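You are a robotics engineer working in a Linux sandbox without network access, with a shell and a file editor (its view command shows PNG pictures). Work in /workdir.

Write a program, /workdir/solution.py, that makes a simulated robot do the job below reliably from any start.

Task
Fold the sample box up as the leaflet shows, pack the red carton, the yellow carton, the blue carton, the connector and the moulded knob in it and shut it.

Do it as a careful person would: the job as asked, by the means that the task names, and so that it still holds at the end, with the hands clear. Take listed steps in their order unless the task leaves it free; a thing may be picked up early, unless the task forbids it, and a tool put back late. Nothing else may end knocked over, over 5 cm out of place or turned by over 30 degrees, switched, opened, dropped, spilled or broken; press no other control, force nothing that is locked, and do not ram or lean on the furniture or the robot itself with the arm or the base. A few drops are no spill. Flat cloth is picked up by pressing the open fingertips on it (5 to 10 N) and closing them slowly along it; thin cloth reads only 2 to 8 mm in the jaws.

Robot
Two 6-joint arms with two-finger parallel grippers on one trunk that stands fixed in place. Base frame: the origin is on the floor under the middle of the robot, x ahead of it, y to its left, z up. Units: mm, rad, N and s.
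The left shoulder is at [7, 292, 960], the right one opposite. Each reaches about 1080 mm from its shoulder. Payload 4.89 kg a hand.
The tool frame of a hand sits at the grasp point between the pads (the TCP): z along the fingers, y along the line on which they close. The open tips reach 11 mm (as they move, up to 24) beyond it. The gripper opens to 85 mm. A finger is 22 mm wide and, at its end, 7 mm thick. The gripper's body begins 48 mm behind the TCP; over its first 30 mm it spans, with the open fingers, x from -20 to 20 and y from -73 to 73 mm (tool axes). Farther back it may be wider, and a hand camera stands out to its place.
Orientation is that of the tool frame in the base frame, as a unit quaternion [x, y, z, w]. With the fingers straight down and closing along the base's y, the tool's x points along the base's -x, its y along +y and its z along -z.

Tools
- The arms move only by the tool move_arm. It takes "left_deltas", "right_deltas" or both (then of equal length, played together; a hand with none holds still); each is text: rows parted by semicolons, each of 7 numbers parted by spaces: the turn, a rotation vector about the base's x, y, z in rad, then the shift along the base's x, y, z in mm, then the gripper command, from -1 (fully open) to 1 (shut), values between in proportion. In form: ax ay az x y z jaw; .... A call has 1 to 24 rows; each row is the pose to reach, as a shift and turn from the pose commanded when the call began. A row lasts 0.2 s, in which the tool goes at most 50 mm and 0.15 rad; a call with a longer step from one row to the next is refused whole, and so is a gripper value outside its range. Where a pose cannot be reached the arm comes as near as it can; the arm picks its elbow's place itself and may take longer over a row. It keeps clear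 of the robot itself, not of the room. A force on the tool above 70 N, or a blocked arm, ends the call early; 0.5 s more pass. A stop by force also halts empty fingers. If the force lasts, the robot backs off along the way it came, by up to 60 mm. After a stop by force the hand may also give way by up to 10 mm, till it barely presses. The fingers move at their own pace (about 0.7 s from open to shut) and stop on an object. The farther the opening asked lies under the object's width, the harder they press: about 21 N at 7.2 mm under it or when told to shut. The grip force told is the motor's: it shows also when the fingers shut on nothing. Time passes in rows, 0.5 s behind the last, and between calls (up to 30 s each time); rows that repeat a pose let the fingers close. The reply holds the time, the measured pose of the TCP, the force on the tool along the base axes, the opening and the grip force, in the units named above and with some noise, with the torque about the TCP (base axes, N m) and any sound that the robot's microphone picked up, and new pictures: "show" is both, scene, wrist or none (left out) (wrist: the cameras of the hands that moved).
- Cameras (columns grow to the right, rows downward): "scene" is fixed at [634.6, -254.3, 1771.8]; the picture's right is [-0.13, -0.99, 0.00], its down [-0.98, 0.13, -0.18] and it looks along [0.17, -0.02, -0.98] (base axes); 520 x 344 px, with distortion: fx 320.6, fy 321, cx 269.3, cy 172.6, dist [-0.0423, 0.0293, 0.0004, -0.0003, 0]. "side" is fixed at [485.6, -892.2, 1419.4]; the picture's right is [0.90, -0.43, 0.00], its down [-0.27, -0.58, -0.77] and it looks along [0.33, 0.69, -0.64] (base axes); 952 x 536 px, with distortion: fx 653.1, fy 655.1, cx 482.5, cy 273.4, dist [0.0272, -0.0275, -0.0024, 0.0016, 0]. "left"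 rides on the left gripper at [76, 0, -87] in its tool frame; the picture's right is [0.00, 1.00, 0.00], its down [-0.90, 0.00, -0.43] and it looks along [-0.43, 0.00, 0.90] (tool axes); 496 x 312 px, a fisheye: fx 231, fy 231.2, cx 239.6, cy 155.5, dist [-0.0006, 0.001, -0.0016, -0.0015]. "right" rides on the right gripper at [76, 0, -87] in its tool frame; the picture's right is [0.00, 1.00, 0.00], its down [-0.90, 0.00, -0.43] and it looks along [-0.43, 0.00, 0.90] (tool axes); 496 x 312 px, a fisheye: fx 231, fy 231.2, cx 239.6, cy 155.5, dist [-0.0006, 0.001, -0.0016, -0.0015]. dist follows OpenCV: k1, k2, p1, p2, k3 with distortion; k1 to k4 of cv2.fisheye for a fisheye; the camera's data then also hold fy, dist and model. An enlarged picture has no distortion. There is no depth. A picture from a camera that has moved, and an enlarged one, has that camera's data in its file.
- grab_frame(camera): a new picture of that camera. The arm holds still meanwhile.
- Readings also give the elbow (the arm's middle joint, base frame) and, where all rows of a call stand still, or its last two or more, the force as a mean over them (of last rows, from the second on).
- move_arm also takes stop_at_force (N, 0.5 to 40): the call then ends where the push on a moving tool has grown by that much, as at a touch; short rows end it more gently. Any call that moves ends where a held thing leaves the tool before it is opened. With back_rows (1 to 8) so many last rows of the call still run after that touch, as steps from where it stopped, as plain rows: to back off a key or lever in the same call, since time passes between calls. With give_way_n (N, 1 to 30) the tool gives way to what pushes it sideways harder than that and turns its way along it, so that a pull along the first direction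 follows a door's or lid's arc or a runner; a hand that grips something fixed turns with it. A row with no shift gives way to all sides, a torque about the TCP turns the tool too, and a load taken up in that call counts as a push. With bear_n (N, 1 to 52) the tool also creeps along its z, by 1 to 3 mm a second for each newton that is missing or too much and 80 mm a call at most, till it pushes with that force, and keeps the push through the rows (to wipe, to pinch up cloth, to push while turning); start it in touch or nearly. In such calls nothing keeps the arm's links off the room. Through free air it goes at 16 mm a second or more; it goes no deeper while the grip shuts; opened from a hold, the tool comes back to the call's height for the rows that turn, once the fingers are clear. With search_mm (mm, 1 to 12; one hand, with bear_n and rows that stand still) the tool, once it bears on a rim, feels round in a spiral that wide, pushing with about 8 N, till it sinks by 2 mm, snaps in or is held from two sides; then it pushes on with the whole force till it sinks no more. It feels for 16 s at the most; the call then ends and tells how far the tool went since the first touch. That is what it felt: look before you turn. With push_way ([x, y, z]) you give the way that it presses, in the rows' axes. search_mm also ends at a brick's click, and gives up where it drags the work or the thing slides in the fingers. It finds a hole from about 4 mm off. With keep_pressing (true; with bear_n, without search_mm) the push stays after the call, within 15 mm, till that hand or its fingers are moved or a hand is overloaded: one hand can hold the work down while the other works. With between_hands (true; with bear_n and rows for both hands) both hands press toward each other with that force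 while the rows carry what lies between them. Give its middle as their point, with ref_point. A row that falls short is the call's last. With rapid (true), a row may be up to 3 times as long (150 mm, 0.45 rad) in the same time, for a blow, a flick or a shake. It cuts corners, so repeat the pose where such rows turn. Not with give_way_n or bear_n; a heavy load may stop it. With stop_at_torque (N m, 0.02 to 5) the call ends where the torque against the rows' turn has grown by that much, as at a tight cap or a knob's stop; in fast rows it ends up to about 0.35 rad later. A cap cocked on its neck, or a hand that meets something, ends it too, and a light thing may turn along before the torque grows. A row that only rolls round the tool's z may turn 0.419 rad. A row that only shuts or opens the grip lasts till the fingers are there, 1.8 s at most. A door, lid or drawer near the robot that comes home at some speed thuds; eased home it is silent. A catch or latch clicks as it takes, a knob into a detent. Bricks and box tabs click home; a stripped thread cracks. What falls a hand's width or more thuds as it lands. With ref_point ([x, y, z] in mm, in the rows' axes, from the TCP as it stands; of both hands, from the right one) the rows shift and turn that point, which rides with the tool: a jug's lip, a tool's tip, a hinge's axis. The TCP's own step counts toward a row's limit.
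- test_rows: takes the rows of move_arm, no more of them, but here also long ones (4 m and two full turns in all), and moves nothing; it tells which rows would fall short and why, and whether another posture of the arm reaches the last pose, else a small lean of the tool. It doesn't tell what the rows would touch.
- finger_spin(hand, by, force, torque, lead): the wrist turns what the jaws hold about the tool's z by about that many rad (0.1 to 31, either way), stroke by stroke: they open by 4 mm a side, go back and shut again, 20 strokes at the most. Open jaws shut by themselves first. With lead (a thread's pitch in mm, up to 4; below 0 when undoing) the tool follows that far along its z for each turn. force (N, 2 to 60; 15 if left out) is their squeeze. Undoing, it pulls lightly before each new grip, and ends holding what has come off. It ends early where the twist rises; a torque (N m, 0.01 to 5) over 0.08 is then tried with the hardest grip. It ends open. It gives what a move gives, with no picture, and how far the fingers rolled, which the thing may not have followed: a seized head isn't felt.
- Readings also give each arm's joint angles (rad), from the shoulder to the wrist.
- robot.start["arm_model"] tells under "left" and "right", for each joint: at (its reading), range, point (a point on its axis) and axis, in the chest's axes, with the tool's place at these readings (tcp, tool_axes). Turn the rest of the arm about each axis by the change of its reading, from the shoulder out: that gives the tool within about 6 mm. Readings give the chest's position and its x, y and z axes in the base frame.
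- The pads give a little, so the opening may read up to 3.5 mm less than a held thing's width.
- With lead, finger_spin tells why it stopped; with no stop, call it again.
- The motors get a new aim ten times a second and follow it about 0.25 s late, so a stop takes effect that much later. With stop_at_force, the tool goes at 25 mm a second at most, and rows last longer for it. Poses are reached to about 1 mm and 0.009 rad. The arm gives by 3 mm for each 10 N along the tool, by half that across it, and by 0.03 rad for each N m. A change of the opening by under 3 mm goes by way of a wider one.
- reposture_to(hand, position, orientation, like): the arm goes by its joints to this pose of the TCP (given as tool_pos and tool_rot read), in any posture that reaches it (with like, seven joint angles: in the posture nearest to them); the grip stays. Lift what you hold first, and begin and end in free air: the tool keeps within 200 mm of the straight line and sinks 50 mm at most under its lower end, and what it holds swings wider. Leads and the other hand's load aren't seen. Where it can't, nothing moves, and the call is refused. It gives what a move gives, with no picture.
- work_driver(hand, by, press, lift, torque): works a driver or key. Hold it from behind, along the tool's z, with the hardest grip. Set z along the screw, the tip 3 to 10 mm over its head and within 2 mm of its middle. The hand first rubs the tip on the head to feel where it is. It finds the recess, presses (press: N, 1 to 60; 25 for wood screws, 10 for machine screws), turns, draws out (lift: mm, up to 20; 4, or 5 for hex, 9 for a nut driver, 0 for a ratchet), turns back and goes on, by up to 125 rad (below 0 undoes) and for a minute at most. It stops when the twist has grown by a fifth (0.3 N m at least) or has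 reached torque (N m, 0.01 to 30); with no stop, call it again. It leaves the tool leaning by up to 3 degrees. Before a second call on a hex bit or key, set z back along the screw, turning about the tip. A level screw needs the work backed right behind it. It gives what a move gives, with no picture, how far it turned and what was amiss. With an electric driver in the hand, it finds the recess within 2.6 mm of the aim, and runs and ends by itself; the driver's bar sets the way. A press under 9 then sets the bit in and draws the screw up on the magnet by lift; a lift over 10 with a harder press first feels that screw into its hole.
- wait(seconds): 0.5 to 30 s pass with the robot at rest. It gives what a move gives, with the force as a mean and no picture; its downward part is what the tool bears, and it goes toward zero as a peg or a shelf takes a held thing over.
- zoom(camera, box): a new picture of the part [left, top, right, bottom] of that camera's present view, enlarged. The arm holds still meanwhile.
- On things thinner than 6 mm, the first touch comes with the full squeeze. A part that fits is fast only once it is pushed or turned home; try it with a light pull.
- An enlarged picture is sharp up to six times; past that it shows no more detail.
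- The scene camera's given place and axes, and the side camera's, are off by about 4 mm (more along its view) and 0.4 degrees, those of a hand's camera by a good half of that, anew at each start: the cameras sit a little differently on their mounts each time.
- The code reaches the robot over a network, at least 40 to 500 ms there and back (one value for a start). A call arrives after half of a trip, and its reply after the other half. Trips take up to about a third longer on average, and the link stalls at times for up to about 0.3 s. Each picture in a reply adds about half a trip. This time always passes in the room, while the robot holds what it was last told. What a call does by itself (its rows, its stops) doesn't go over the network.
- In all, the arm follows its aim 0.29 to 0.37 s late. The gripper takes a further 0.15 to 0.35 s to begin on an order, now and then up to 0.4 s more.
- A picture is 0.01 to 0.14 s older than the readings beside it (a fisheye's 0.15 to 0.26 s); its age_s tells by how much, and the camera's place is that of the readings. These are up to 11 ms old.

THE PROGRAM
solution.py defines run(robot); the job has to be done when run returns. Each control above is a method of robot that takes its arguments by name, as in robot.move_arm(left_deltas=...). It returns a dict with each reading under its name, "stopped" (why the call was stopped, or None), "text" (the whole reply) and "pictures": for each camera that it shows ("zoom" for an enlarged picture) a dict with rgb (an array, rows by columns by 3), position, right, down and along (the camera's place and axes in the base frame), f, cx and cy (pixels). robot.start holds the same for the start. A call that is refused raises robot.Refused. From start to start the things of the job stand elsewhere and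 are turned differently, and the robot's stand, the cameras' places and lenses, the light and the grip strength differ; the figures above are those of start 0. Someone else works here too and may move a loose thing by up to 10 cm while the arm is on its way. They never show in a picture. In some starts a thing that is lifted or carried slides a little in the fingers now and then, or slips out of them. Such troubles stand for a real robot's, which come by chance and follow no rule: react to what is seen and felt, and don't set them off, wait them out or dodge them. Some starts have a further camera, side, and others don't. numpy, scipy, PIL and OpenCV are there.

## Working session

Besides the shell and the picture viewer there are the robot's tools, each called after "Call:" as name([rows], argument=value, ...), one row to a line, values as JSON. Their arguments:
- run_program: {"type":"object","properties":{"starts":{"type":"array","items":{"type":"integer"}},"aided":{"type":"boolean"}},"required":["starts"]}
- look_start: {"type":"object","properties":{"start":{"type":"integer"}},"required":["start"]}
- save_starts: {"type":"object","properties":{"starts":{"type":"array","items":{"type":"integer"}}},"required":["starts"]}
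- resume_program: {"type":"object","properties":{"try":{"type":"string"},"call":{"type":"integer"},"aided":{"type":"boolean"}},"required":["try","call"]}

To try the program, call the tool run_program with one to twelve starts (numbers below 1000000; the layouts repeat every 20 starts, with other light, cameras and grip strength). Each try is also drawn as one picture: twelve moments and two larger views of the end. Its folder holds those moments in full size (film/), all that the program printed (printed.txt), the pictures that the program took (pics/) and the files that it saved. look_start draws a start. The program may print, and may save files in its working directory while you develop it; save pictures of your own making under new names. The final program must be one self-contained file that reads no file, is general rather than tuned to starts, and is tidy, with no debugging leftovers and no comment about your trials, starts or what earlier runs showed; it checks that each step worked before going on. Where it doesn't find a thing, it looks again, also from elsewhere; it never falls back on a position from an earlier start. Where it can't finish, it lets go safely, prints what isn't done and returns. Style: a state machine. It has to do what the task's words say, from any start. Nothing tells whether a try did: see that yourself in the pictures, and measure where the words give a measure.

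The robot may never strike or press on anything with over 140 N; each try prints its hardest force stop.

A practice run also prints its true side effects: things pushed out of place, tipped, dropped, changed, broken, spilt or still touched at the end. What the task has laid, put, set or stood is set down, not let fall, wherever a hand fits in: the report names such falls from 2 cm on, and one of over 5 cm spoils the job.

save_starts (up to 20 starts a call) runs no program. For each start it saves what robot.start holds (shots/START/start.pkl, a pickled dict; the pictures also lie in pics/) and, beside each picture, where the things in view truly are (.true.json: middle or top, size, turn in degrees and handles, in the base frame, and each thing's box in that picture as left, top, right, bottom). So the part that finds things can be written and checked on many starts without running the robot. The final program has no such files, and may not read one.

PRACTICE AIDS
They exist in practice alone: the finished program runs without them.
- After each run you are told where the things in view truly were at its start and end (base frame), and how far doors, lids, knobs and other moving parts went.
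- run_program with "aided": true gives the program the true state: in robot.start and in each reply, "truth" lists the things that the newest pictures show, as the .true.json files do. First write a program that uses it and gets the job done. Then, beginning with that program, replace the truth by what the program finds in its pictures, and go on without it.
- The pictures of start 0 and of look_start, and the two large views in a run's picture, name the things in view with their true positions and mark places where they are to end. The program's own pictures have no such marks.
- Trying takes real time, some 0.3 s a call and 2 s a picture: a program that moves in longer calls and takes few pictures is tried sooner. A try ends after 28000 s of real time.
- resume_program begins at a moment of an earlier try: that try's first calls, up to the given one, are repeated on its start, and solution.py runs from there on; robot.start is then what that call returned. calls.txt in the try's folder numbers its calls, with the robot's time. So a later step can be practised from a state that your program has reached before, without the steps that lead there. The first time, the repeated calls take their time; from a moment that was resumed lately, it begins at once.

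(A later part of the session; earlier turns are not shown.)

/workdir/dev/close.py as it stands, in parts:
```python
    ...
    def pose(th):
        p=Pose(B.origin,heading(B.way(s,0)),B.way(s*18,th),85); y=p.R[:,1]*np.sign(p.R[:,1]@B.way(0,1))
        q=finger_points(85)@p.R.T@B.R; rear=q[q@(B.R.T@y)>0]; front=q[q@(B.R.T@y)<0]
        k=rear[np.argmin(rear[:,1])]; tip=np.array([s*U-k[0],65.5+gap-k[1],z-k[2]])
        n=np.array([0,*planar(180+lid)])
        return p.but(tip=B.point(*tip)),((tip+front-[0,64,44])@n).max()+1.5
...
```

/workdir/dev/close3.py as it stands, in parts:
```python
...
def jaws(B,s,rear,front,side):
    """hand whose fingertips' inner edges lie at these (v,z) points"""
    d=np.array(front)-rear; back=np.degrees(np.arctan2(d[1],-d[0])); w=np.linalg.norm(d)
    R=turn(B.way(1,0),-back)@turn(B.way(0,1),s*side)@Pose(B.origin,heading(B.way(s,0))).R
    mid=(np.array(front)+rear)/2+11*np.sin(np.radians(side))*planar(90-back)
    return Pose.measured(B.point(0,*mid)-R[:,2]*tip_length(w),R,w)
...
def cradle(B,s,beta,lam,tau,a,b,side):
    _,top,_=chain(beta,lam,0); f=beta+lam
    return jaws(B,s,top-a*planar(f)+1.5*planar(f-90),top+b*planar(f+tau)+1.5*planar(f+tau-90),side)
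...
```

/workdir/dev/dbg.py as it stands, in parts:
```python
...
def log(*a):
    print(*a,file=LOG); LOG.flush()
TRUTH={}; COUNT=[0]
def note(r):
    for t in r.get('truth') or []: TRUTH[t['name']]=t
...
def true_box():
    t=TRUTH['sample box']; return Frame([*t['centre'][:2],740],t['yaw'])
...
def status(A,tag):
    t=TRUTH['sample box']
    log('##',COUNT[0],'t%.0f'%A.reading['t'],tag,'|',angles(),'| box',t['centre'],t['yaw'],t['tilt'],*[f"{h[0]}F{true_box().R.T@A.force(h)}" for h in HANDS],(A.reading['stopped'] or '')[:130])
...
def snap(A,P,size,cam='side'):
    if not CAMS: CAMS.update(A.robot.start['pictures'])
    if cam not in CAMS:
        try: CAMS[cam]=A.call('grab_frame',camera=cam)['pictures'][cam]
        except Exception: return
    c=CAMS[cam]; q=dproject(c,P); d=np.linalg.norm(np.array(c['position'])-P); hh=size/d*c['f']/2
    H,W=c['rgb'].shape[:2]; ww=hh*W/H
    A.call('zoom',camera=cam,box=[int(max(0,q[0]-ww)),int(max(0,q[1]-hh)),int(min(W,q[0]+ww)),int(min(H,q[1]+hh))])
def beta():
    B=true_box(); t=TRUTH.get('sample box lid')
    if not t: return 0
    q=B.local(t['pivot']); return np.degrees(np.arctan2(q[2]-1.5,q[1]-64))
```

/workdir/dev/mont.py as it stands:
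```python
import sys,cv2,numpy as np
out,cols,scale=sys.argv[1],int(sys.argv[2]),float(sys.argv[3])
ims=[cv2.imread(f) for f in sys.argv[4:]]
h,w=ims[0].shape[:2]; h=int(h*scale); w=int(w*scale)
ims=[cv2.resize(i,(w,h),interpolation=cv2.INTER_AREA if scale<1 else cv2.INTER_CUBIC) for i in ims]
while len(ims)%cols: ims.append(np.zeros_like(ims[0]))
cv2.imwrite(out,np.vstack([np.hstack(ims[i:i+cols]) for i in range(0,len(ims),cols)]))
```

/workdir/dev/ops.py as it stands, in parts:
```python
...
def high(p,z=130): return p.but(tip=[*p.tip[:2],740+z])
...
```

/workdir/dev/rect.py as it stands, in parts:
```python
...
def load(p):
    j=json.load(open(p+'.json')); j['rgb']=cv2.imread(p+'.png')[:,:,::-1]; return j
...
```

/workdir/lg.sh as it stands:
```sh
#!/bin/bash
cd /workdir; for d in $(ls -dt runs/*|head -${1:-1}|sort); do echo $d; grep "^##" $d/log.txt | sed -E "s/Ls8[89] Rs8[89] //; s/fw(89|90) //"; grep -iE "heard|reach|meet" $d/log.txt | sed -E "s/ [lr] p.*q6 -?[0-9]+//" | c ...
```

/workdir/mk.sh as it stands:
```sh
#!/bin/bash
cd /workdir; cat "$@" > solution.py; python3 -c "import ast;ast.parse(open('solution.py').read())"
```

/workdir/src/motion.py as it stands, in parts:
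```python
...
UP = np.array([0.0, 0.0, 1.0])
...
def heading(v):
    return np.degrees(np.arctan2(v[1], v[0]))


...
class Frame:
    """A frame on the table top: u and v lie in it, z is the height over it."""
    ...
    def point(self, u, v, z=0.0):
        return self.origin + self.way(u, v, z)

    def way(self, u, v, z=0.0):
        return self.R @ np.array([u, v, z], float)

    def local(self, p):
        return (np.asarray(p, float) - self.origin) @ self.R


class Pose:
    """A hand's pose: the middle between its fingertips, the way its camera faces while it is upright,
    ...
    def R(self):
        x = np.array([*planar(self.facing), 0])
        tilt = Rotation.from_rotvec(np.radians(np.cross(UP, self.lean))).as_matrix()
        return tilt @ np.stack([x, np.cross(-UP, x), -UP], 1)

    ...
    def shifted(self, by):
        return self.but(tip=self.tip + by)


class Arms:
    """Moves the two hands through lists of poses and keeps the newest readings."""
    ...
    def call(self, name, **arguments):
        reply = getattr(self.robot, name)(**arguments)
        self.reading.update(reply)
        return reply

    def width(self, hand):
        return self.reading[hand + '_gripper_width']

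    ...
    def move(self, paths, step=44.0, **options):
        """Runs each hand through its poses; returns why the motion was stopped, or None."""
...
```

Call:
resume_program(try="033_start8", call=90, aided=true)

```text
start 8: the program ran to its end; ended at 299 s after 20 calls; force stops 0; side effects: none; picture: runs/034_start8/film.png
truly, at the start (base frame, mm): sample box middle [744.0, -184.0, 741.0], turned -94.0 degrees; red carton middle [942.0, -517.0, 748.0], turned -93.0 degrees; sample box inside top [745.0, -184.0, 743.0], turned -94.0 degrees; yellow carton middle [650.0, -349.0, 748.0], turned -66.0 degrees; blue carton middle [853.0, -366.0, 748.0], turned -17.0 degrees; connector middle [943.0, -33.0, 748.0], turned 4.0 degrees; moulded knob middle [761.0, 34.0, 748.0], turned 83.0 degrees; sample box left front ear middle [665.0, -71.0, 741.0], turned to -0.0 degrees (shut 90.0, open 0.0); sample box right front ear middle [650.0, -285.0, 741.0], turned to -0.0 degrees (shut 90.0, open 0.0); sample box left side middle [752.0, -77.0, 741.0], turned to 0.0 degrees (shut 90.0, open 0.0); sample box inner wall middle [612.0, -175.0, 741.0], turned to 0.0 degrees (shut 90.0, open 0.0); sample box wall top middle [635.0, -176.0, 741.0], turned to -0.0 degrees (shut 90.0, open 0.0); sample box right side middle [736.0, -291.0, 741.0], turned to 0.0 degrees (shut 90.0, open 0.0); sample box front wall middle [659.0, -178.0, 741.0], turned to -0.0 degrees (shut 90.0, open 0.0); sample box right back ear middle [820.0, -297.0, 741.0], turned to 0.0 degrees (shut 90.0, open 0.0); sample box left back ear middle [835.0, -84.0, 741.0], turned to 0.0 degrees (shut 90.0, open 0.0)
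truly, at the end (base frame, mm): sample box middle [824.0, -223.0, 741.0], turned 103.0 degrees; red carton middle [942.0, -517.0, 748.0], turned -93.0 degrees; sample box inside top [822.0, -223.0, 743.0], turned 103.0 degrees; yellow carton middle [650.0, -349.0, 748.0], turned -66.0 degrees; blue carton middle [853.0, -366.0, 748.0], turned -17.0 degrees; connector middle [943.0, -33.0, 748.0], turned 4.0 degrees; moulded knob middle [761.0, 34.0, 748.0], turned 83.0 degrees; sample box left lid wing middle [781.0, -316.0, 831.0], turned to 90.8 degrees (shut 90.0, open 0.0); sample box lid flap middle [773.0, -234.0, 897.0], turned to 51.2 degrees (shut 90.0, open 0.0); sample box lid middle [748.0, -240.0, 832.0], turned to 49.5 degrees (shut 90.0, open 0.0); sample box left back ear middle [777.0, -299.0, 762.0], turned to 85.7 degrees (shut 90.0, open 0.0); sample box left side middle [843.0, -308.0, 762.0], turned to 88.7 degrees (shut 90.0, open 0.0); sample box back wall middle [749.0, -240.0, 758.0], turned to 51.9 degrees (shut 90.0, open 0.0); sample box left front ear middle [897.0, -269.0, 763.0], turned to 89.5 degrees (shut 90.0, open 0.0); sample box right lid wing middle [745.0, -157.0, 831.0], turned to 90.8 degrees (shut 90.0, open 0.0); sample box wall top middle [883.0, -209.0, 783.0], turned to 76.3 degrees (shut 90.0, open 0.0)
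truly, parts that move: sample box left front ear turns from 90 (shut) to 0 (open) degrees: -0 at the start, -0 to 89.5 on the way, 89.5 at the end; sample box right front ear turns from 90 (shut) to 0 (open) degrees: -0 at the start, -0 to 89.7 on the way, 89.5 at the end; sample box left side turns from 90 (shut) to 0 (open) degrees: 0 at the start, 0 to 88.7 on the way, 88.7 at the end; sample box inner wall turns from 90 (shut) to 0 (open) degrees: 0 at the start, 0 to 102.4 on the way, 102.4 at the end; sample box wall top turns from 90 (shut) to 0 (open) degrees: -0 at the start, -0 to 80.6 on the way, 76.3 at the end; sample box right side turns from 90 (shut) to 0 (open) degrees: 0 at the start, 0 to 88.7 on the way, 88.7 at the end; sample box front wall turns from 90 (shut) to 0 (open) degrees: -0 at the start, -0 to 89.7 on the way, 89.5 at the end; sample box right back ear turns from 90 (shut) to 0 (open) degrees: 0 at the start, 0 to 90.3 on the way, 85.7 at the end
```

```bash
cd /workdir; ./lg.sh
```

```text
runs/034_start8
## 1 t249 lid43 b90 | Rs88 RF90 RB84 wt78 iw102 lid41 tk48 Lw91 Rw91 | box [757.0, -171.0, 741.0] 90.0 0 lF[ 0.1 -0.4  1.7] rF[0.5 1.  1.9] 
## 2 t251 holder off b90 | Rs88 RF90 RB84 wt76 iw102 bw91 lid40 tk52 Lw91 Rw91 | box [759.0, -171.0, 741.0] 91.0 0 lF[-0.2 -0.4  0.1] rF[-0.7  0.9  2.1] 
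## 3 t255 lid68 b91 | Rs88 RF90 RB84 wt76 iw102 bw91 lid65 tk59 Lw91 Rw91 | box [760.0, -171.0, 741.0] 91.0 0 lF[-0.2 -0.8  0.5] rF[-1.4 -0.8  0.8] 
## 4 t257 backstop b90 | Rs88 RF90 LB90 RB90 wt76 iw102 bw91 lid65 tk59 Lw91 Rw91 | box [760.0, -171.0, 741.0] 91.0 0 lF[0.4 0.2 0.3] rF[0.5 1.1 1.5] 
## 7 t260 tuck 70 b90 | Rs88 RF90 LB90 RB90 wt76 iw102 bw90 lid68 tk66 Lw91 Rw91 | box [754.0, -171.0, 741.0] 90.0 0 lF[0.1 0.5 0.3] rF[-0.4 -0.9  1.1] 
## 8 t261 tuck 88 b90 | Rs88 RF90 LB90 RB90 wt76 iw102 bw90 lid69 tk77 Lw91 Rw91 | box [754.0, -171.0, 741.0] 90.0 0 lF[-0.1  0.8 -0.3] rF[-0.1 -1.2  0.9] 
## 9 t262 tuck 106 b89 | Rs88 RF90 LB89 RB89 wt76 iw102 bw89 lid69 tk94 Lw91 Rw91 | box [754.0, -171.0, 741.0] 90.0 0 lF[0.5 2.1 0.1] rF[-0.6 -2.2  1.3] 
## 11 t264 enter 74 b90 | Rs88 RF90 LB90 RB90 wt76 iw102 bw90 lid74 tk94 Lw91 Rw91 | box [753.0, -171.0, 741.0] 90.0 0 lF[-0.1  3.4 -0.3] rF[-0.8 -3.6  1.1] 
## 12 t266 enter 79 b87 | Rs88 LF90 RF90 LB90 RB89 wt76 iw102 bw89 lid75 tk90 Lw91 Rw91 | box [754.0, -171.0, 741.0] 90.0 0 lF[0.4 3.6 0. ] rF[-1.7 -1.  11.9] 
## 13 t268 enter 84 b91 | Rs88 LF90 RF90 LB90 RB90 wt76 iw102 bw91 lid72 tk93 Lw91 Rw91 | box [754.0, -171.0, 741.0] 90.0 0 lF[0.2 0.2 0.4] rF[-0.5  2.1 21. ] 
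## 14 t270 down b90 | Rs88 LF90 RF90 LB90 RB90 wt76 iw102 bw91 lid85 tk35 Lw91 Rw91 | box [759.0, -170.0, 741.0] 90.0 0 lF[-0.7 -0.  -0.4] rF[1.  2.5 8. ] 
## 16 t274 held b90 | Rs88 LF90 RF90 LB90 RB90 wt76 iw102 bw91 lid85 tk32 Lw91 Rw91 | box [759.0, -170.0, 741.0] 90.0 0 lF[ 0.4 -0.7  0. ] rF[0.4 2.4 7.4] 
## 17 t276 lifted b52 | LF90 RF90 LB86 RB86 wt76 iw102 bw52 lid50 tk51 Lw91 Rw91 | box [824.0, -223.0, 741.0] 103.0 0 lF[ 0.3 -1.  -0.2] rF[ 0.1 -0.2 -0.9] 
## 18 t278 backstop off b52 | LF90 RF90 LB86 RB86 wt76 iw102 bw52 lid50 tk51 Lw91 Rw91 | box [824.0, -223.0, 741.0] 103.0 0 lF[-0.3  0.3 -0.5] rF[-0.  -0.1  0.7] 
## 19 t299 free b52 | LF90 RF90 LB86 RB86 wt76 iw102 bw52 lid50 tk51 Lw91 Rw91 | box [824.0, -223.0, 741.0] 103.0 0 lF[-0.1  0.  -0.4] rF[-0.3  0.6 -0.3] 
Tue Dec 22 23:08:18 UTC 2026
```

```bash
cd /workdir; grep -v "^##" runs/034_start8/log.txt | cut -c1-150 | head -16; python3 dev/mont.py /tmp/m.png 2 0.8 $(ls runs/034_start8/pics/*zoom*.png | tail -4|head -3); python3 - <<'E'
import json,glob
f=sorted(glob.glob('/workdir/shots/8/pics/*scene*true.json'))[0]
d=json.load(open(f))
for t in (d if isinstance(d,list) else d['things']):
    if 'lid' in t['name'] or 'inner' in t['name']: print(t)
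E
```

```text
1 move t 248.6 r p[ 767.2 -169.7  861.7] F[-1.   0.5  1.9] w49.0 q6 -82 
2 move t 250.7 l p[826.8 -32.  818.8] F[ 0.4 -0.2  0.1] w20.6 q6 -76 
3 move t 254.9 l p[650.1  31.2 795. ] F[ 0.8 -0.2  0.5] w70.3 q6 24 r p[ 791.4 -170.2  814.4] F[ 0.8 -1.4  0.8] w61.8 q6 -81 
4 move t 257.2 l p[ 679.1 -151.   772.8] F[-0.2  0.4  0.3] w70.3 q6 35 
7 move t 259.7 r p[ 786.5 -170.3  813.9] F[ 0.9 -0.4  1.1] w57.5 q6 -81 
8 move t 260.9 r p[ 784.9 -170.5  811.9] F[ 1.2 -0.1  0.9] w52.6 q6 -81 
9 move t 262.1 r p[ 782.  -170.1  811.9] F[ 2.2 -0.6  1.3] w46.4 q6 -81 
11 move t 264.5 r p[ 783.7 -170.6  802.1] F[ 3.6 -0.8  1.1] w47.5 q6 -82 
12 move t 266.4 r p[ 783.6 -170.6  798.4] F[ 1.  -1.7 11.9] w52.0 q6 -82 
13 move t 268.4 r p[ 782.8 -170.4  799.9] F[-2.1 -0.5 21. ] w54.8 q6 -81 
14 move t 270.0 r p[ 795.3 -169.6  789. ] F[-2.5  1.   8. ] w63.1 q6 -81 
16 wait t 273.9 l p[ 678.8 -150.9  773.1] F[0.7 0.4 0. ] w70.3 q6 35 r p[ 795.4 -169.7  790.4] F[-2.4  0.4  7.4] w63.1 q6 -81 
17 move t 275.9 r p[ 796.1 -332.4  908.7] F[ 0.2  0.2 -0.9] w62.1 q6 -94 
18 move t 278.0 l p[647.4  27.9 869.1] F[-0.2 -0.4 -0.5] w70.3 q6 24 
19 wait t 298.7 l p[647.5  28.1 869. ] F[ 0.  -0.1 -0.4] w70.3 q6 24 r p[ 796.4 -332.1  908.6] F[-0.5 -0.4 -0.3] w62.1 q6 -94 
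{'name': 'sample box inner wall', 'centre': [612.0, -175.0, 741.0], 'handles': [[600.0, -174.0, 741.0]], 'moves': 'turns', 'axis': [0.07, 1.0, 0.0], 'pivot': [632.0, -176.0, 741.0], 'now': 0.0, 'shut_open': [90.0, 0.0], 'box': [226, 193, 274, 224]}
```

View /tmp/m.png

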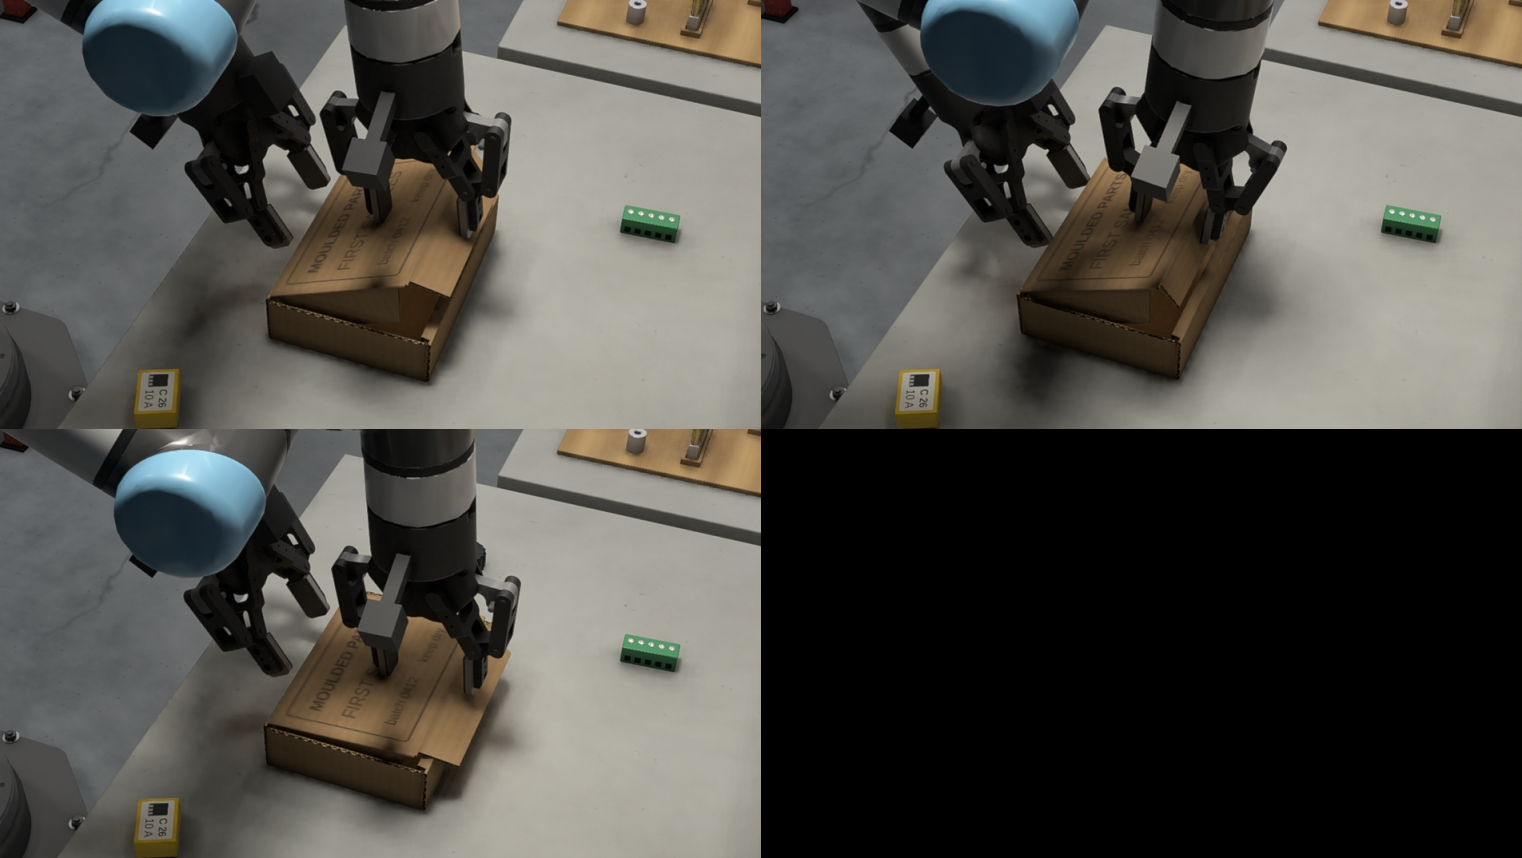

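```bash
cd /workdir; cat > dev/e20.py <<'E'
def geo(A,B,h):
    T=true_box(); p=A.pose(h); w=A.width(h)
    log('## geo',{k:T.local(TRUTH['sample box '+k]['pivot'])[1:] for k in('lid flap','lid','inner wall') if 'sample box '+k in TRUTH},'tips',*[T.local(p.tip+k*p.R[:,1]*w/2)[1:] for k in(-1,1)])
def run(robot):
    A=Arms(robot); note(robot.start); B=Frame([757,-171,740],90); h,o,s='right','left',-1
    C=Frame(B.point(0,3),B.yaw)
    S=lambda u,v,z:Pose(B.point(u*s,v,z),heading(B.way(0,1)),B.way(0,32),70)
    for l,t,a,b in ((68,70,42,21),(68,95,37,21),(68,110,34,21),(68,124,32,21)):
        if A.move({h:[cradle(C,s,90,l,t,a,b,0)]*2},step=6): return
        status(A,'tuck %d b%.0f'%(t,beta())); geo(A,B,h)
    snap(A,B.point(0,0,70),330)
    for l,t,a,b in ((74,120,32,21),(79,116,34,18),(83,110,40,11)):
        if A.move({h:[cradle(C,s,90,l,t,a,b,0)]},step=5): return
        status(A,'enter %d b%.0f'%(l,beta())); geo(A,B,h)
    r=A.move({h:[jaws(C,s,(-10,51),(-58,52),0),jaws(C,s,(-15,43),(-66,50),0)]},step=4,stop_at_force=15); status(A,'down b%.0f'%beta()); geo(A,B,h)
    snap(A,B.point(0,0,70),330)
    A.call('wait',seconds=3); status(A,'held b%.0f'%beta())
    A.move({h:[A.aim[h].shifted(UP*25),high(A.aim[h].shifted(B.way(160*s,0)),170)]}); status(A,'lifted b%.0f'%beta())
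    A.move({o:[S(-20,100,35),S(-200,110,130)]}); status(A,'backstop off b%.0f'%beta())
    A.call('wait',seconds=20); status(A,'free b%.0f'%beta()); geo(A,B,h)
    snap(A,B.point(0,0,50),300)
E
./mk.sh src/motion.py dev/dbg.py dev/ops.py dev/close.py dev/close3.py dev/e20.py
```

```text
(no output)
```

Call:
resume_program(try="034_start8", call=94, aided=true)

```text
start 8: the program ran to its end; ended at 302 s after 16 calls; force stops 0; side effects: none; picture: runs/035_start8/film.png
truly, at the start (base frame, mm): sample box middle [744.0, -184.0, 741.0], turned -94.0 degrees; red carton middle [942.0, -517.0, 748.0], turned -93.0 degrees; sample box inside top [745.0, -184.0, 743.0], turned -94.0 degrees; yellow carton middle [650.0, -349.0, 748.0], turned -66.0 degrees; blue carton middle [853.0, -366.0, 748.0], turned -17.0 degrees; connector middle [943.0, -33.0, 748.0], turned 4.0 degrees; moulded knob middle [761.0, 34.0, 748.0], turned 83.0 degrees; sample box left front ear middle [665.0, -71.0, 741.0], turned to -0.0 degrees (shut 90.0, open 0.0); sample box right front ear middle [650.0, -285.0, 741.0], turned to -0.0 degrees (shut 90.0, open 0.0); sample box left side middle [752.0, -77.0, 741.0], turned to 0.0 degrees (shut 90.0, open 0.0); sample box inner wall middle [612.0, -175.0, 741.0], turned to 0.0 degrees (shut 90.0, open 0.0); sample box wall top middle [635.0, -176.0, 741.0], turned to -0.0 degrees (shut 90.0, open 0.0); sample box right side middle [736.0, -291.0, 741.0], turned to 0.0 degrees (shut 90.0, open 0.0); sample box front wall middle [659.0, -178.0, 741.0], turned to -0.0 degrees (shut 90.0, open 0.0); sample box right back ear middle [820.0, -297.0, 741.0], turned to 0.0 degrees (shut 90.0, open 0.0); sample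 box left back ear middle [835.0, -84.0, 741.0], turned to 0.0 degrees (shut 90.0, open 0.0)
truly, at the end (base frame, mm): sample box middle [760.0, -172.0, 741.0], turned 90.0 degrees; red carton middle [942.0, -517.0, 748.0], turned -93.0 degrees; sample box inside top [758.0, -172.0, 743.0], turned 90.0 degrees; yellow carton middle [650.0, -349.0, 748.0], turned -66.0 degrees; blue carton middle [853.0, -366.0, 748.0], turned -17.0 degrees; connector middle [943.0, -33.0, 748.0], turned 4.0 degrees; moulded knob middle [761.0, 34.0, 748.0], turned 83.0 degrees; sample box left lid wing middle [755.0, -254.0, 767.0], turned to 90.5 degrees (shut 90.0, open 0.0); sample box left side middle [759.0, -259.0, 762.0], turned to 89.1 degrees (shut 90.0, open 0.0); sample box right back ear middle [699.0, -108.0, 762.0], turned to 89.2 degrees (shut 90.0, open 0.0); sample box left front ear middle [820.0, -233.0, 762.0], turned to 89.5 degrees (shut 90.0, open 0.0); sample box right lid wing middle [755.0, -90.0, 767.0], turned to 90.5 degrees (shut 90.0, open 0.0); sample box right side middle [760.0, -85.0, 762.0], turned to 89.1 degrees (shut 90.0, open 0.0); sample box left back ear middle [699.0, -235.0, 762.0], turned to 89.2 degrees (shut 90.0, open 0.0); sample box wall top middle [821.0, -172.0, 783.0], turned to 76.3 degrees (shut 90.0, open 0.0); sample box lid middle [753.0, -172.0, 783.0], turned to 93.0 degrees (shut 90.0, open 0.0)
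truly, parts that move: sample box left front ear turns from 90 (shut) to 0 (open) degrees: -0 at the start, -0 to 89.8 on the way, 89.5 at the end; sample box right front ear turns from 90 (shut) to 0 (open) degrees: -0 at the start, -0 to -0 on the way, -0 at the end; sample box left side turns from 90 (shut) to 0 (open) degrees: 0 at the start, 0 to 89.1 on the way, 89.1 at the end; sample box inner wall turns from 90 (shut) to 0 (open) degrees: 0 at the start, 0 to 102.4 on the way, 102.4 at the end; sample box wall top turns from 90 (shut) to 0 (open) degrees: -0 at the start, -0 to 78.2 on the way, 76.3 at the end; sample box right side turns from 90 (shut) to 0 (open) degrees: 0 at the start, 0 to 89.1 on the way, 89.1 at the end; sample box front wall turns from 90 (shut) to 0 (open) degrees: -0 at the start, -0 to 89.6 on the way, 89.5 at the end; sample box right back ear turns from 90 (shut) to 0 (open) degrees: 0 at the start, 0 to 91.6 on the way, 89.2 at the end
```

```bash
cd /workdir; ./lg.sh | sed 's/array//g'
```

```text
runs/035_start8
## 1 t259 tuck 70 b90 | LF90 LB90 RB90 wt76 iw102 bw90 lid66 tk64 Rw91 | box [754.0, -171.0, 741.0] 90.0 0 lF[-0.2  0.2 -0.6] rF[-0.5 -0.1  1.6] 
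## geo {'lid flap': ([-45.,  89.]), 'lid': ([64., 42.]), 'inner wall': ([-58.,  44.])} tips [-63.4  73.8] [-5.4 73.9]
## 2 t261 tuck 95 b89 | LF90 LB90 RB90 wt76 iw102 bw90 lid70 tk81 Rw91 | box [754.0, -171.0, 741.0] 90.0 0 lF[ 0.8  1.  -0.3] rF[-0.8 -2.1  2.1] 
## geo {'lid flap': ([-46.,  84.]), 'lid': ([65., 42.]), 'inner wall': ([-57.,  44.])} tips [-54.8  69.3] [-11.6  76.5]
## 3 t262 tuck 110 b90 | LF90 LB89 RB89 wt76 iw102 bw89 lid70 tk95 Rw91 | box [753.0, -171.0, 741.0] 90.0 0 lF[ 1.4  3.2 -0.9] rF[-0.6 -4.6  1.2] 
## geo {'lid flap': ([-46.,  84.]), 'lid': ([64., 42.]), 'inner wall': ([-58.,  44.])} tips [-51.2  68.1] [-16.2  77.7]
## 4 t264 tuck 124 b89 | LF90 LB89 RB89 wt76 iw102 bw88 lid71 tk109 Rw91 | box [753.0, -171.0, 741.0] 90.0 0 lF[1.5 5.9 0.1] rF[-1.7 -4.6  2.2] 
## geo {'lid flap': ([-45.,  85.]), 'lid': ([65., 42.]), 'inner wall': ([-58.,  44.])} tips [-46.1  68.3] [-18.1  78.7]
## 7 t267 enter 74 b86 | LF90 LB89 RB89 wt76 iw102 bw87 lid75 tk109 Rw91 | box [755.0, -171.0, 741.0] 90.0 0 lF[0.6 3.2 0.4] rF[ 0.6 -2.8  1.4] 
## geo {'lid flap': ([-46.,  79.]), 'lid': ([67., 42.]), 'inner wall': ([-58.,  44.])} tips [-46.1  56.7] [-17.5  70.4]
## 8 t269 enter 79 b87 | LF90 LB89 RB89 wt76 iw102 bw88 lid79 tk108 Rw91 | box [755.0, -171.0, 741.0] 90.0 0 lF[ 0.2  2.4 -0.6] rF[ 0.7 -1.5  1.2] 
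## geo {'lid flap': ([-49.,  69.]), 'lid': ([66., 42.]), 'inner wall': ([-58.,  44.])} tips [-48.4  49.6] [-17.1  62.7]
## 9 t271 enter 83 b86 | LF90 LB89 RB89 wt76 iw102 bw86 lid85 tk91 Rw91 | box [756.0, -171.0, 741.0] 90.0 0 lF[-0.7  3.   0. ] rF[ 0.6 -3.1  1.6] 
## geo {'lid flap': ([-49.,  61.]), 'lid': ([67., 42.]), 'inner wall': ([-58.,  44.])} tips [-52.   48.3] [-12.3  56.3]
## 10 t273 down b89 | LF90 LB92 RB92 wt76 iw102 bw88 lid92 tk88 Rw91 | box [759.0, -171.0, 741.0] 90.0 0 lF[-0.2 -1.2 -0.1] rF[-0.4  0.8  3.5] 
## geo {'lid flap': ([-53.,  42.]), 'lid': ([65., 42.]), 'inner wall': ([-58.,  44.])} tips [-60.9  51.5] [-9.3 44.5]
## 12 t277 held b87 | LF90 LB92 RB92 wt76 iw102 bw88 lid93 tk87 Rw91 | box [760.0, -172.0, 741.0] 90.0 0 lF[ 0.2  0.  -0.7] rF[1.1 0.9 2.9] 
## 13 t279 lifted b86 | LF90 LB89 RB89 wt76 iw102 bw87 lid93 tk86 Lw90 Rw90 | box [760.0, -172.0, 741.0] 90.0 0 lF[-0.3 -0.  -0.3] rF[0.2 0.  0.2] 
## 14 t281 backstop off b86 | LF90 LB89 RB89 wt76 iw102 bw87 lid93 tk86 Lw90 Rw90 | box [760.0, -172.0, 741.0] 90.0 0 lF[-0.5 -0.  -0.4] rF[ 0.6  0.4 -0.2] 
## 15 t301 free b86 | LF90 LB89 RB89 wt76 iw102 bw87 lid93 tk86 Lw90 Rw90 | box [760.0, -172.0, 741.0] 90.0 0 lF[0.4 0.  0.1] rF[ 0.5  0.4 -0.3] 
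## geo {'lid flap': ([-51.,  43.]), 'lid': ([67., 42.]), 'inner wall': ([-58.,  44.])} tips [-58.7 173.8] [ -7.2 166.6]
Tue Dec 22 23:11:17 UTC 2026
```

```bash
cd /workdir
cp dev/e20.py dev/close4.py
python3 - <<'E'
import json,glob,numpy as np,collections
acc=collections.defaultdict(list); hd=collections.defaultdict(list); ce=collections.defaultdict(list)
for k in range(20):
    T={}
    for f in glob.glob(f'/workdir/shots/{k}/pics/*true.json'):
        d=json.load(open(f))
        for t in (d if isinstance(d,list) else d['things']): T[t['name']]=t
    b=T['sample box']; a=np.radians(b['yaw']); R=np.array([[np.cos(a),-np.sin(a)],[np.sin(a),np.cos(a)]])
    for n,t in T.items():
        if 'pivot' in t:
            ax=np.array(t['axis'][:2]); 
            acc[n].append((np.array(t['pivot'][:2])-b['centre'][:2])@R); ce[n].append((np.array(t['centre'][:2])-b['centre'][:2])@R)
for n in acc: print(n,len(acc[n]),np.mean(acc[n],0).round(1),np.std(acc[n],0).round(1),'centre',np.mean(ce[n],0).round(1))
print([ (n,t.get('size')) for n,t in T.items() if 'pivot' not in t])
E
python3 dev/mont.py /tmp/m.png 2 0.8 $(ls runs/035_start8/pics/*zoom*.png | tail -3)
```

```text
sample box inner wall 20 [ 1.000e-01 -1.117e+02] [0.6 0.4] centre [ 1.00e-01 -1.32e+02]
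sample box wall top 19 [ 1.000e-01 -1.049e+02] [0.4 0.4] centre [   0.  -108.5]
sample box front wall 18 [  0.1 -63.8] [0.3 0.4] centre [  0.2 -84.6]
sample box left front ear 20 [-107.7  -60.6] [0.4 0.5] centre [-106.9  -86.3]
sample box right front ear 20 [107.9 -60.4] [0.4 0.8] centre [107.1 -86.1]
sample box left side 17 [-86.5   0.2] [0.3 0.5] centre [-107.1    0.2]
sample box right side 15 [86.5  0.1] [0.5 0.5] centre [107.2   0.3]
sample box left back ear 8 [-107.6   60.8] [0.4 0.7] centre [-106.7   84.1]
sample box left lid wing 4 [-81.8 165. ] [0.7 0.6] centre [-96.8 167.3]
sample box right back ear 9 [107.7  60.9] [0.4 0.7] centre [106.7  84.5]
sample box right lid wing 1 [ 81.8 165. ] [0. 0.] centre [ 96.7 167.1]
sample box back wall 1 [ 0.  64.6] [0. 0.] centre [-0.8 84.7]
[('sample box', [173.0, 128.0, 3.0]), ('red carton', [42.0, 30.0, 17.0]), ('sample box inside', [146.0, 91.0]), ('yellow carton', [42.0, 30.0, 17.0]), ('blue carton', [42.0, 30.0, 17.0]), ('connector', [46.0, 18.0, 17.0]), ('moulded knob', [32.0, 32.0, 16.0]), ('black thumb nut', [25.0, 25.0, 17.0])]
```

View /tmp/m.png

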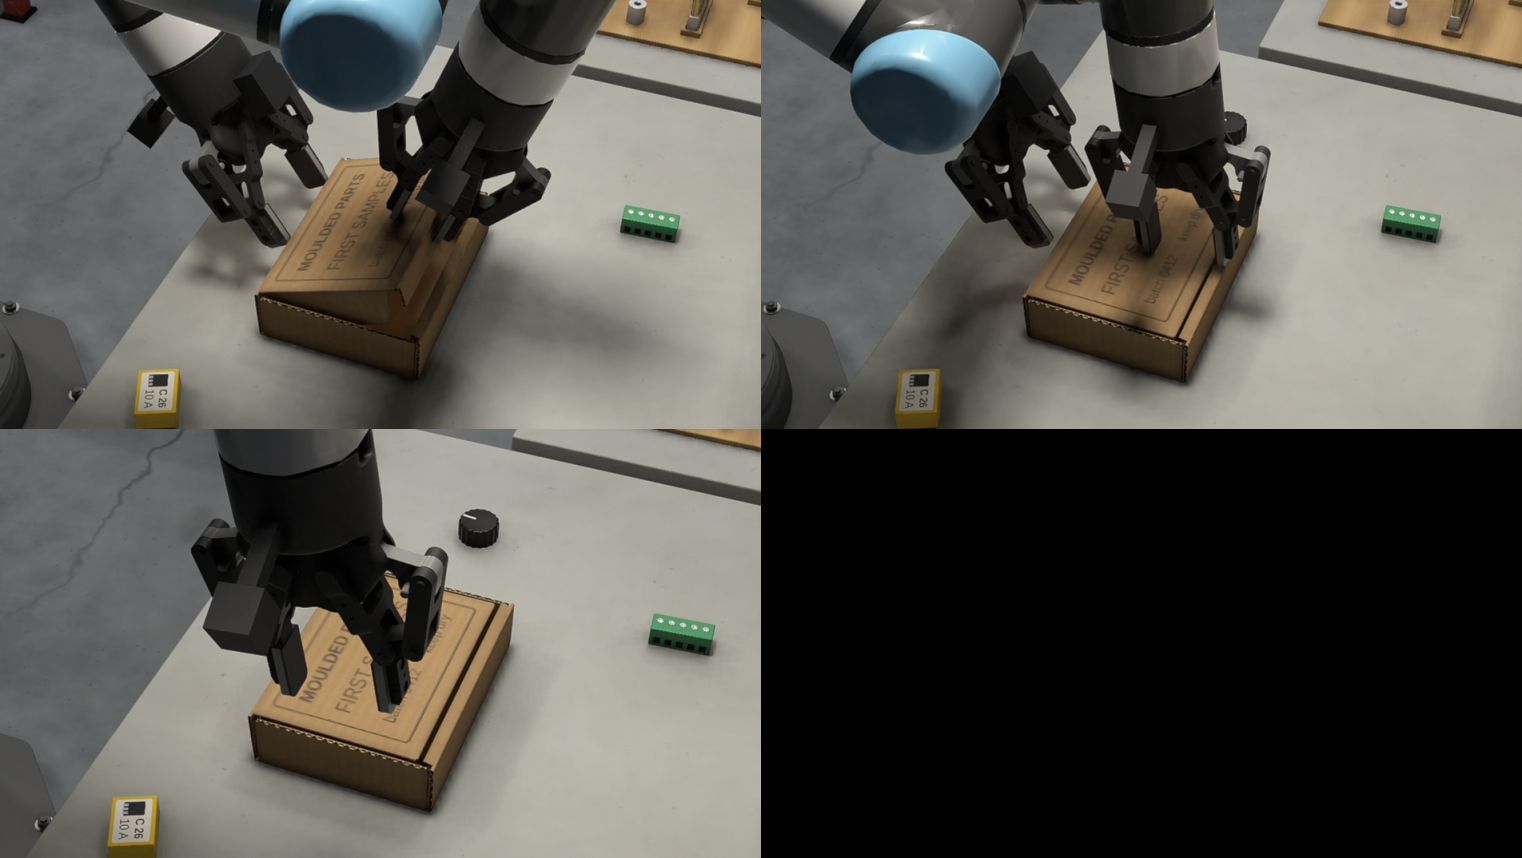

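```bash
cd /workdir
python3 - <<'E'
import json,glob,numpy as np,pickle
for k in range(20):
    T={}
    for f in glob.glob(f'/workdir/shots/{k}/pics/*true.json'):
        d=json.load(open(f))
        for t in (d if isinstance(d,list) else d['things']): T[t['name']]=t
    s=pickle.load(open(f'shots/{k}/start.pkl','rb'))
    b=T['sample box']
    print(k,'box',[int(x) for x in b['centre']],int(b['yaw']),*[f"{n[:3]}({T[n]['centre'][0]:.0f},{T[n]['centre'][1]:.0f},{T[n]['yaw']:.0f})" for n in ('red carton','yellow carton','blue carton','connector','moulded knob') if n in T],'|',[ (c,p['rgb'].shape[1],int(p['f'])) for c,p in s['pictures'].items() if c!='right'],np.round(s['pictures']['scene']['position']).astype(int).tolist())
print(s.keys()); print({k:v for k,v in s['pictures']['left'].items() if k!='rgb'}); print({k:v for k,v in s['pictures']['scene'].items() if k!='rgb'})
print(s['left_tool_pos'],s['right_tool_pos'])
E
python3 dev/mont.py /tmp/m.png 4 0.75 $(for k in 0 1 2 3 4 5 6 7 9 10 13 16; do ls shots/$k/pics/*scene.png; done)
```

```text
0 box [735, -280, 741] -48 red(841,-471,-70) yel(671,-488,-176) blu(935,-546,10) con(775,39,12) mou(749,-26,-133) | [('scene', 520, 320), ('left', 496, 231), ('side', 952, 653)] [635, -254, 1772]
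1 box [752, -161, 741] -74 red(791,-349,-130) yel(705,-369,-92) blu(871,-476,-33) con(639,0,-76) mou(836,57,107) | [('scene', 520, 413), ('left', 496, 231), ('side', 952, 590)] [629, -436, 1692]
2 box [653, 363, 741] -25 red(876,150,-112) yel(916,305,-161) blu(835,339,31) con(505,520,-82) mou(565,613,91) | [('scene', 520, 353), ('left', 496, 231), ('side', 952, 560)] [589, 311, 1768]
3 box [717, -214, 741] -106 red(642,-416,-159) yel(781,-428,6) blu(956,-425,-113) con(716,45,-91) mou(855,23,-172) | [('scene', 520, 357), ('left', 496, 231), ('side', 952, 570)] [785, -112, 1741]
4 box [773, -259, 741] -107 red(696,-574,-166) yel(949,-558,15) blu(838,-489,67) con(886,-7,-174) mou(679,-46,88) | [('scene', 520, 358), ('left', 496, 231), ('side', 952, 717)] [607, -407, 1750]
5 box [744, -167, 741] -65 red(838,-485,11) yel(968,-483,-162) blu(689,-434,-20) con(722,81,4) mou(682,30,-99) | [('scene', 520, 310), ('left', 496, 231), ('side', 952, 717)] [430, -72, 1706]
6 box [764, -194, 741] -113 red(712,-459,6) yel(814,-401,-164) blu(951,-470,-27) con(730,29,31) mou(851,14,-86) | [('scene', 520, 381), ('left', 496, 231), ('side', 952, 717)] [643, -322, 1712]
7 box [756, -293, 741] -61 red(835,-491,-43) yel(653,-489,-42) blu(896,-422,158) con(829,10,12) mou(869,-42,153) | [('scene', 520, 375), ('left', 496, 231), ('side', 952, 629)] [635, -223, 1752]
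8 box [744, -184, 741] -94 red(942,-517,-93) yel(650,-349,-66) blu(853,-366,-17) con(943,-33,4) mou(761,34,83) | [('scene', 520, 296), ('left', 496, 231), ('side', 952, 544)] [486, -299, 1754]
9 box [809, -279, 741] -86 red(885,-553,-89) yel(793,-528,176) blu(865,-454,109) con(1034,-114,61) mou(836,54,-164) | [('scene', 520, 390), ('left', 496, 231), ('side', 952, 664)] [609, -386, 1752]
10 box [816, -285, 741] -72 red(767,-501,-78) yel(926,-453,-95) blu(1041,-446,142) con(771,-110,84) mou(901,16,-141) | [('scene', 520, 409), ('left', 496, 231), ('side', 952, 717)] [648, -477, 1738]
11 box [746, -198, 741] -105 red(849,-392,-39) yel(919,-407,-94) blu(687,-493,-179) con(754,22,46) mou(666,25,123) | [('scene', 520, 303), ('left', 496, 231), ('side', 952, 595)] [657, -147, 1779]
12 box [787, -258, 741] -101 red(832,-524,-10) yel(920,-451,-162) blu(738,-463,61) con(775,19,135) mou(896,-25,-145) | [('scene', 520, 306), ('left', 496, 231), ('side', 952, 649)] [536, -348, 1710]
13 box [741, -268, 741] -83 red(785,-449,-39) yel(858,-424,36) blu(965,-403,-79) con(730,-20,37) mou(801,34,103) | [('scene', 520, 328), ('left', 496, 231), ('side', 952, 631)] [559, -277, 1704]
14 box [822, -231, 741] -36 red(697,-441,-159) yel(805,-445,-19) blu(1017,-347,-9) con(780,104,-172) mou(773,41,-132) | [('scene', 520, 410), ('left', 496, 231), ('side', 952, 717)] [628, 16, 1717]
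15 box [799, -242, 741] -119 red(737,-418,-24) yel(652,-357,73) blu(840,-514,97) con(834,-25,-126) mou(708,-45,-101) | [('scene', 520, 403), ('left', 496, 231), ('side', 952, 628)] [671, -459, 1723]
16 box [775, -209, 741] -97 red(843,-492,126) yel(684,-392,-104) blu(861,-414,7) con(717,12,-41) mou(923,-58,165) | [('scene', 520, 383), ('left', 496, 231), ('side', 952, 717)] [591, -173, 1737]
17 box [779, -195, 741] -98 red(966,-483,134) yel(852,-369,16) blu(634,-397,-112) con(927,-50,100) mou(857,-13,-24) | [('scene', 520, 337), ('left', 496, 231), ('side', 952, 469)] [512, -190, 1751]
18 box [761, -170, 741] -80 red(827,-418,134) yel(730,-435,-158) blu(920,-506,-55) con(756,82,128) mou(640,8,-28) | [('scene', 520, 201), ('left', 496, 231), ('side', 952, 717)] [646, -94, 1761]
19 box [759, -222, 741] -117 red(872,-517,36) yel(784,-484,-94) blu(972,-502,-1) con(912,-39,-151) mou(832,-61,-173) | [('scene', 520, 397), ('left', 496, 231), ('side', 952, 717)] [433, -104, 1698]
dict_keys(['stopped', 'text', 't', 'left_tool_pos', 'left_tool_rot', 'left_wrist_force', 'left_torque', 'left_gripper_width', 'left_grip_force', 'left_joint angles', 'left_elbow', 'right_tool_pos', 'right_tool_rot', 'right_wrist_force', 'right_torque', 'right_gripper_width', 'right_grip_force', 'right_joint angles', 'right_elbow', 'chest position', 'chest axes', 'pictures', 'arm_model'])
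{'position': array([ 478.3,   83.9, 1164.2]), 'right': array([ 1.5e-03,  1.0e+00, -1.0e-04]), 'down': array([ 0.9025, -0.0013,  0.4306]), 'along': array([ 4.306e-01, -7.000e-04, -9.025e-01]), 'f': 231.0, 'cx': 239.6, 'cy': 155.5, 'fy': 231.2, 'dist': array([-0.0006,  0.001 , -0.0016, -0.0015]), 'model': 'fisheye', 'age_s': 0.181}
{'position': array([ 432.6, -104.4, 1697.7]), 'right': array([-0.452, -0.892,  0.   ]), 'down': array([-0.7921,  0.4014, -0.4598]), 'along': array([ 0.4102, -0.2078, -0.888 ]), 'f': 397.6, 'cx': 269.3, 'cy': 172.6, 'fy': 398.1, 'dist': array([-0.0423,  0.0293,  0.0004, -0.0003,  0.    ]), 'model': 'radial', 'age_s': 0.072}
[554.0, 84.2, 1077.5] [459.0, -387.5, 1052.1]
```

View /tmp/m.png

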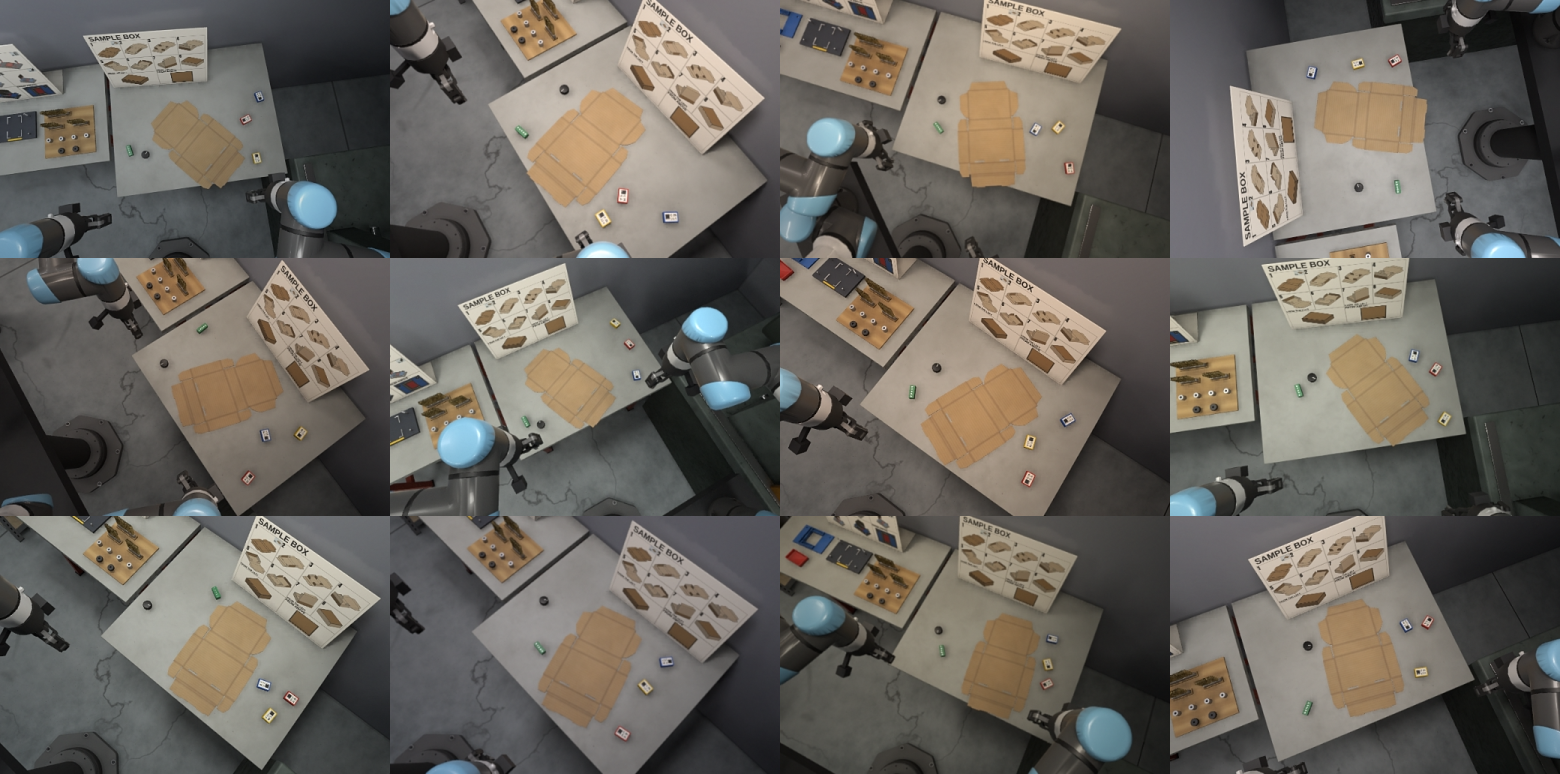

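```bash
cd /workdir; ls runs/*/pics/*_right.png runs/*/pics/*_left.png | tail -30 | tr '\n' ' '; python3 dev/mont.py /tmp/m.png 3 1.0 $(for k in 0 4 13; do ls shots/$k/pics/*left.png shots/$k/pics/*right.png; done)
```

```text
runs/011_start8/pics/000_left.png runs/011_start8/pics/000_right.png runs/012_start8/pics/000_left.png runs/012_start8/pics/000_right.png runs/013_start8/pics/000_left.png runs/013_start8/pics/000_right.png runs/014_start8/pics/000_left.png runs/014_start8/pics/000_right.png runs/015_start8/pics/000_left.png runs/015_start8/pics/000_right.png runs/016_start28/pics/000_left.png runs/016_start28/pics/000_right.png runs/016_start48/pics/000_left.png runs/016_start48/pics/000_right.png runs/016_start8/pics/000_left.png runs/016_start8/pics/000_right.png runs/017_start8/pics/000_left.png runs/017_start8/pics/000_right.png runs/018_start8/pics/066_right.png runs/019_start8/pics/070_right.png runs/020_start28/pics/000_left.png runs/020_start28/pics/000_right.png runs/020_start28/pics/069_right.png runs/020_start48/pics/000_left.png runs/020_start48/pics/000_right.png runs/020_start48/pics/069_right.png runs/020_start8/pics/000_left.png runs/020_start8/pics/000_right.png runs/020_start8/pics/065_right.png runs/021_start8/pics/069_right.png 
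```

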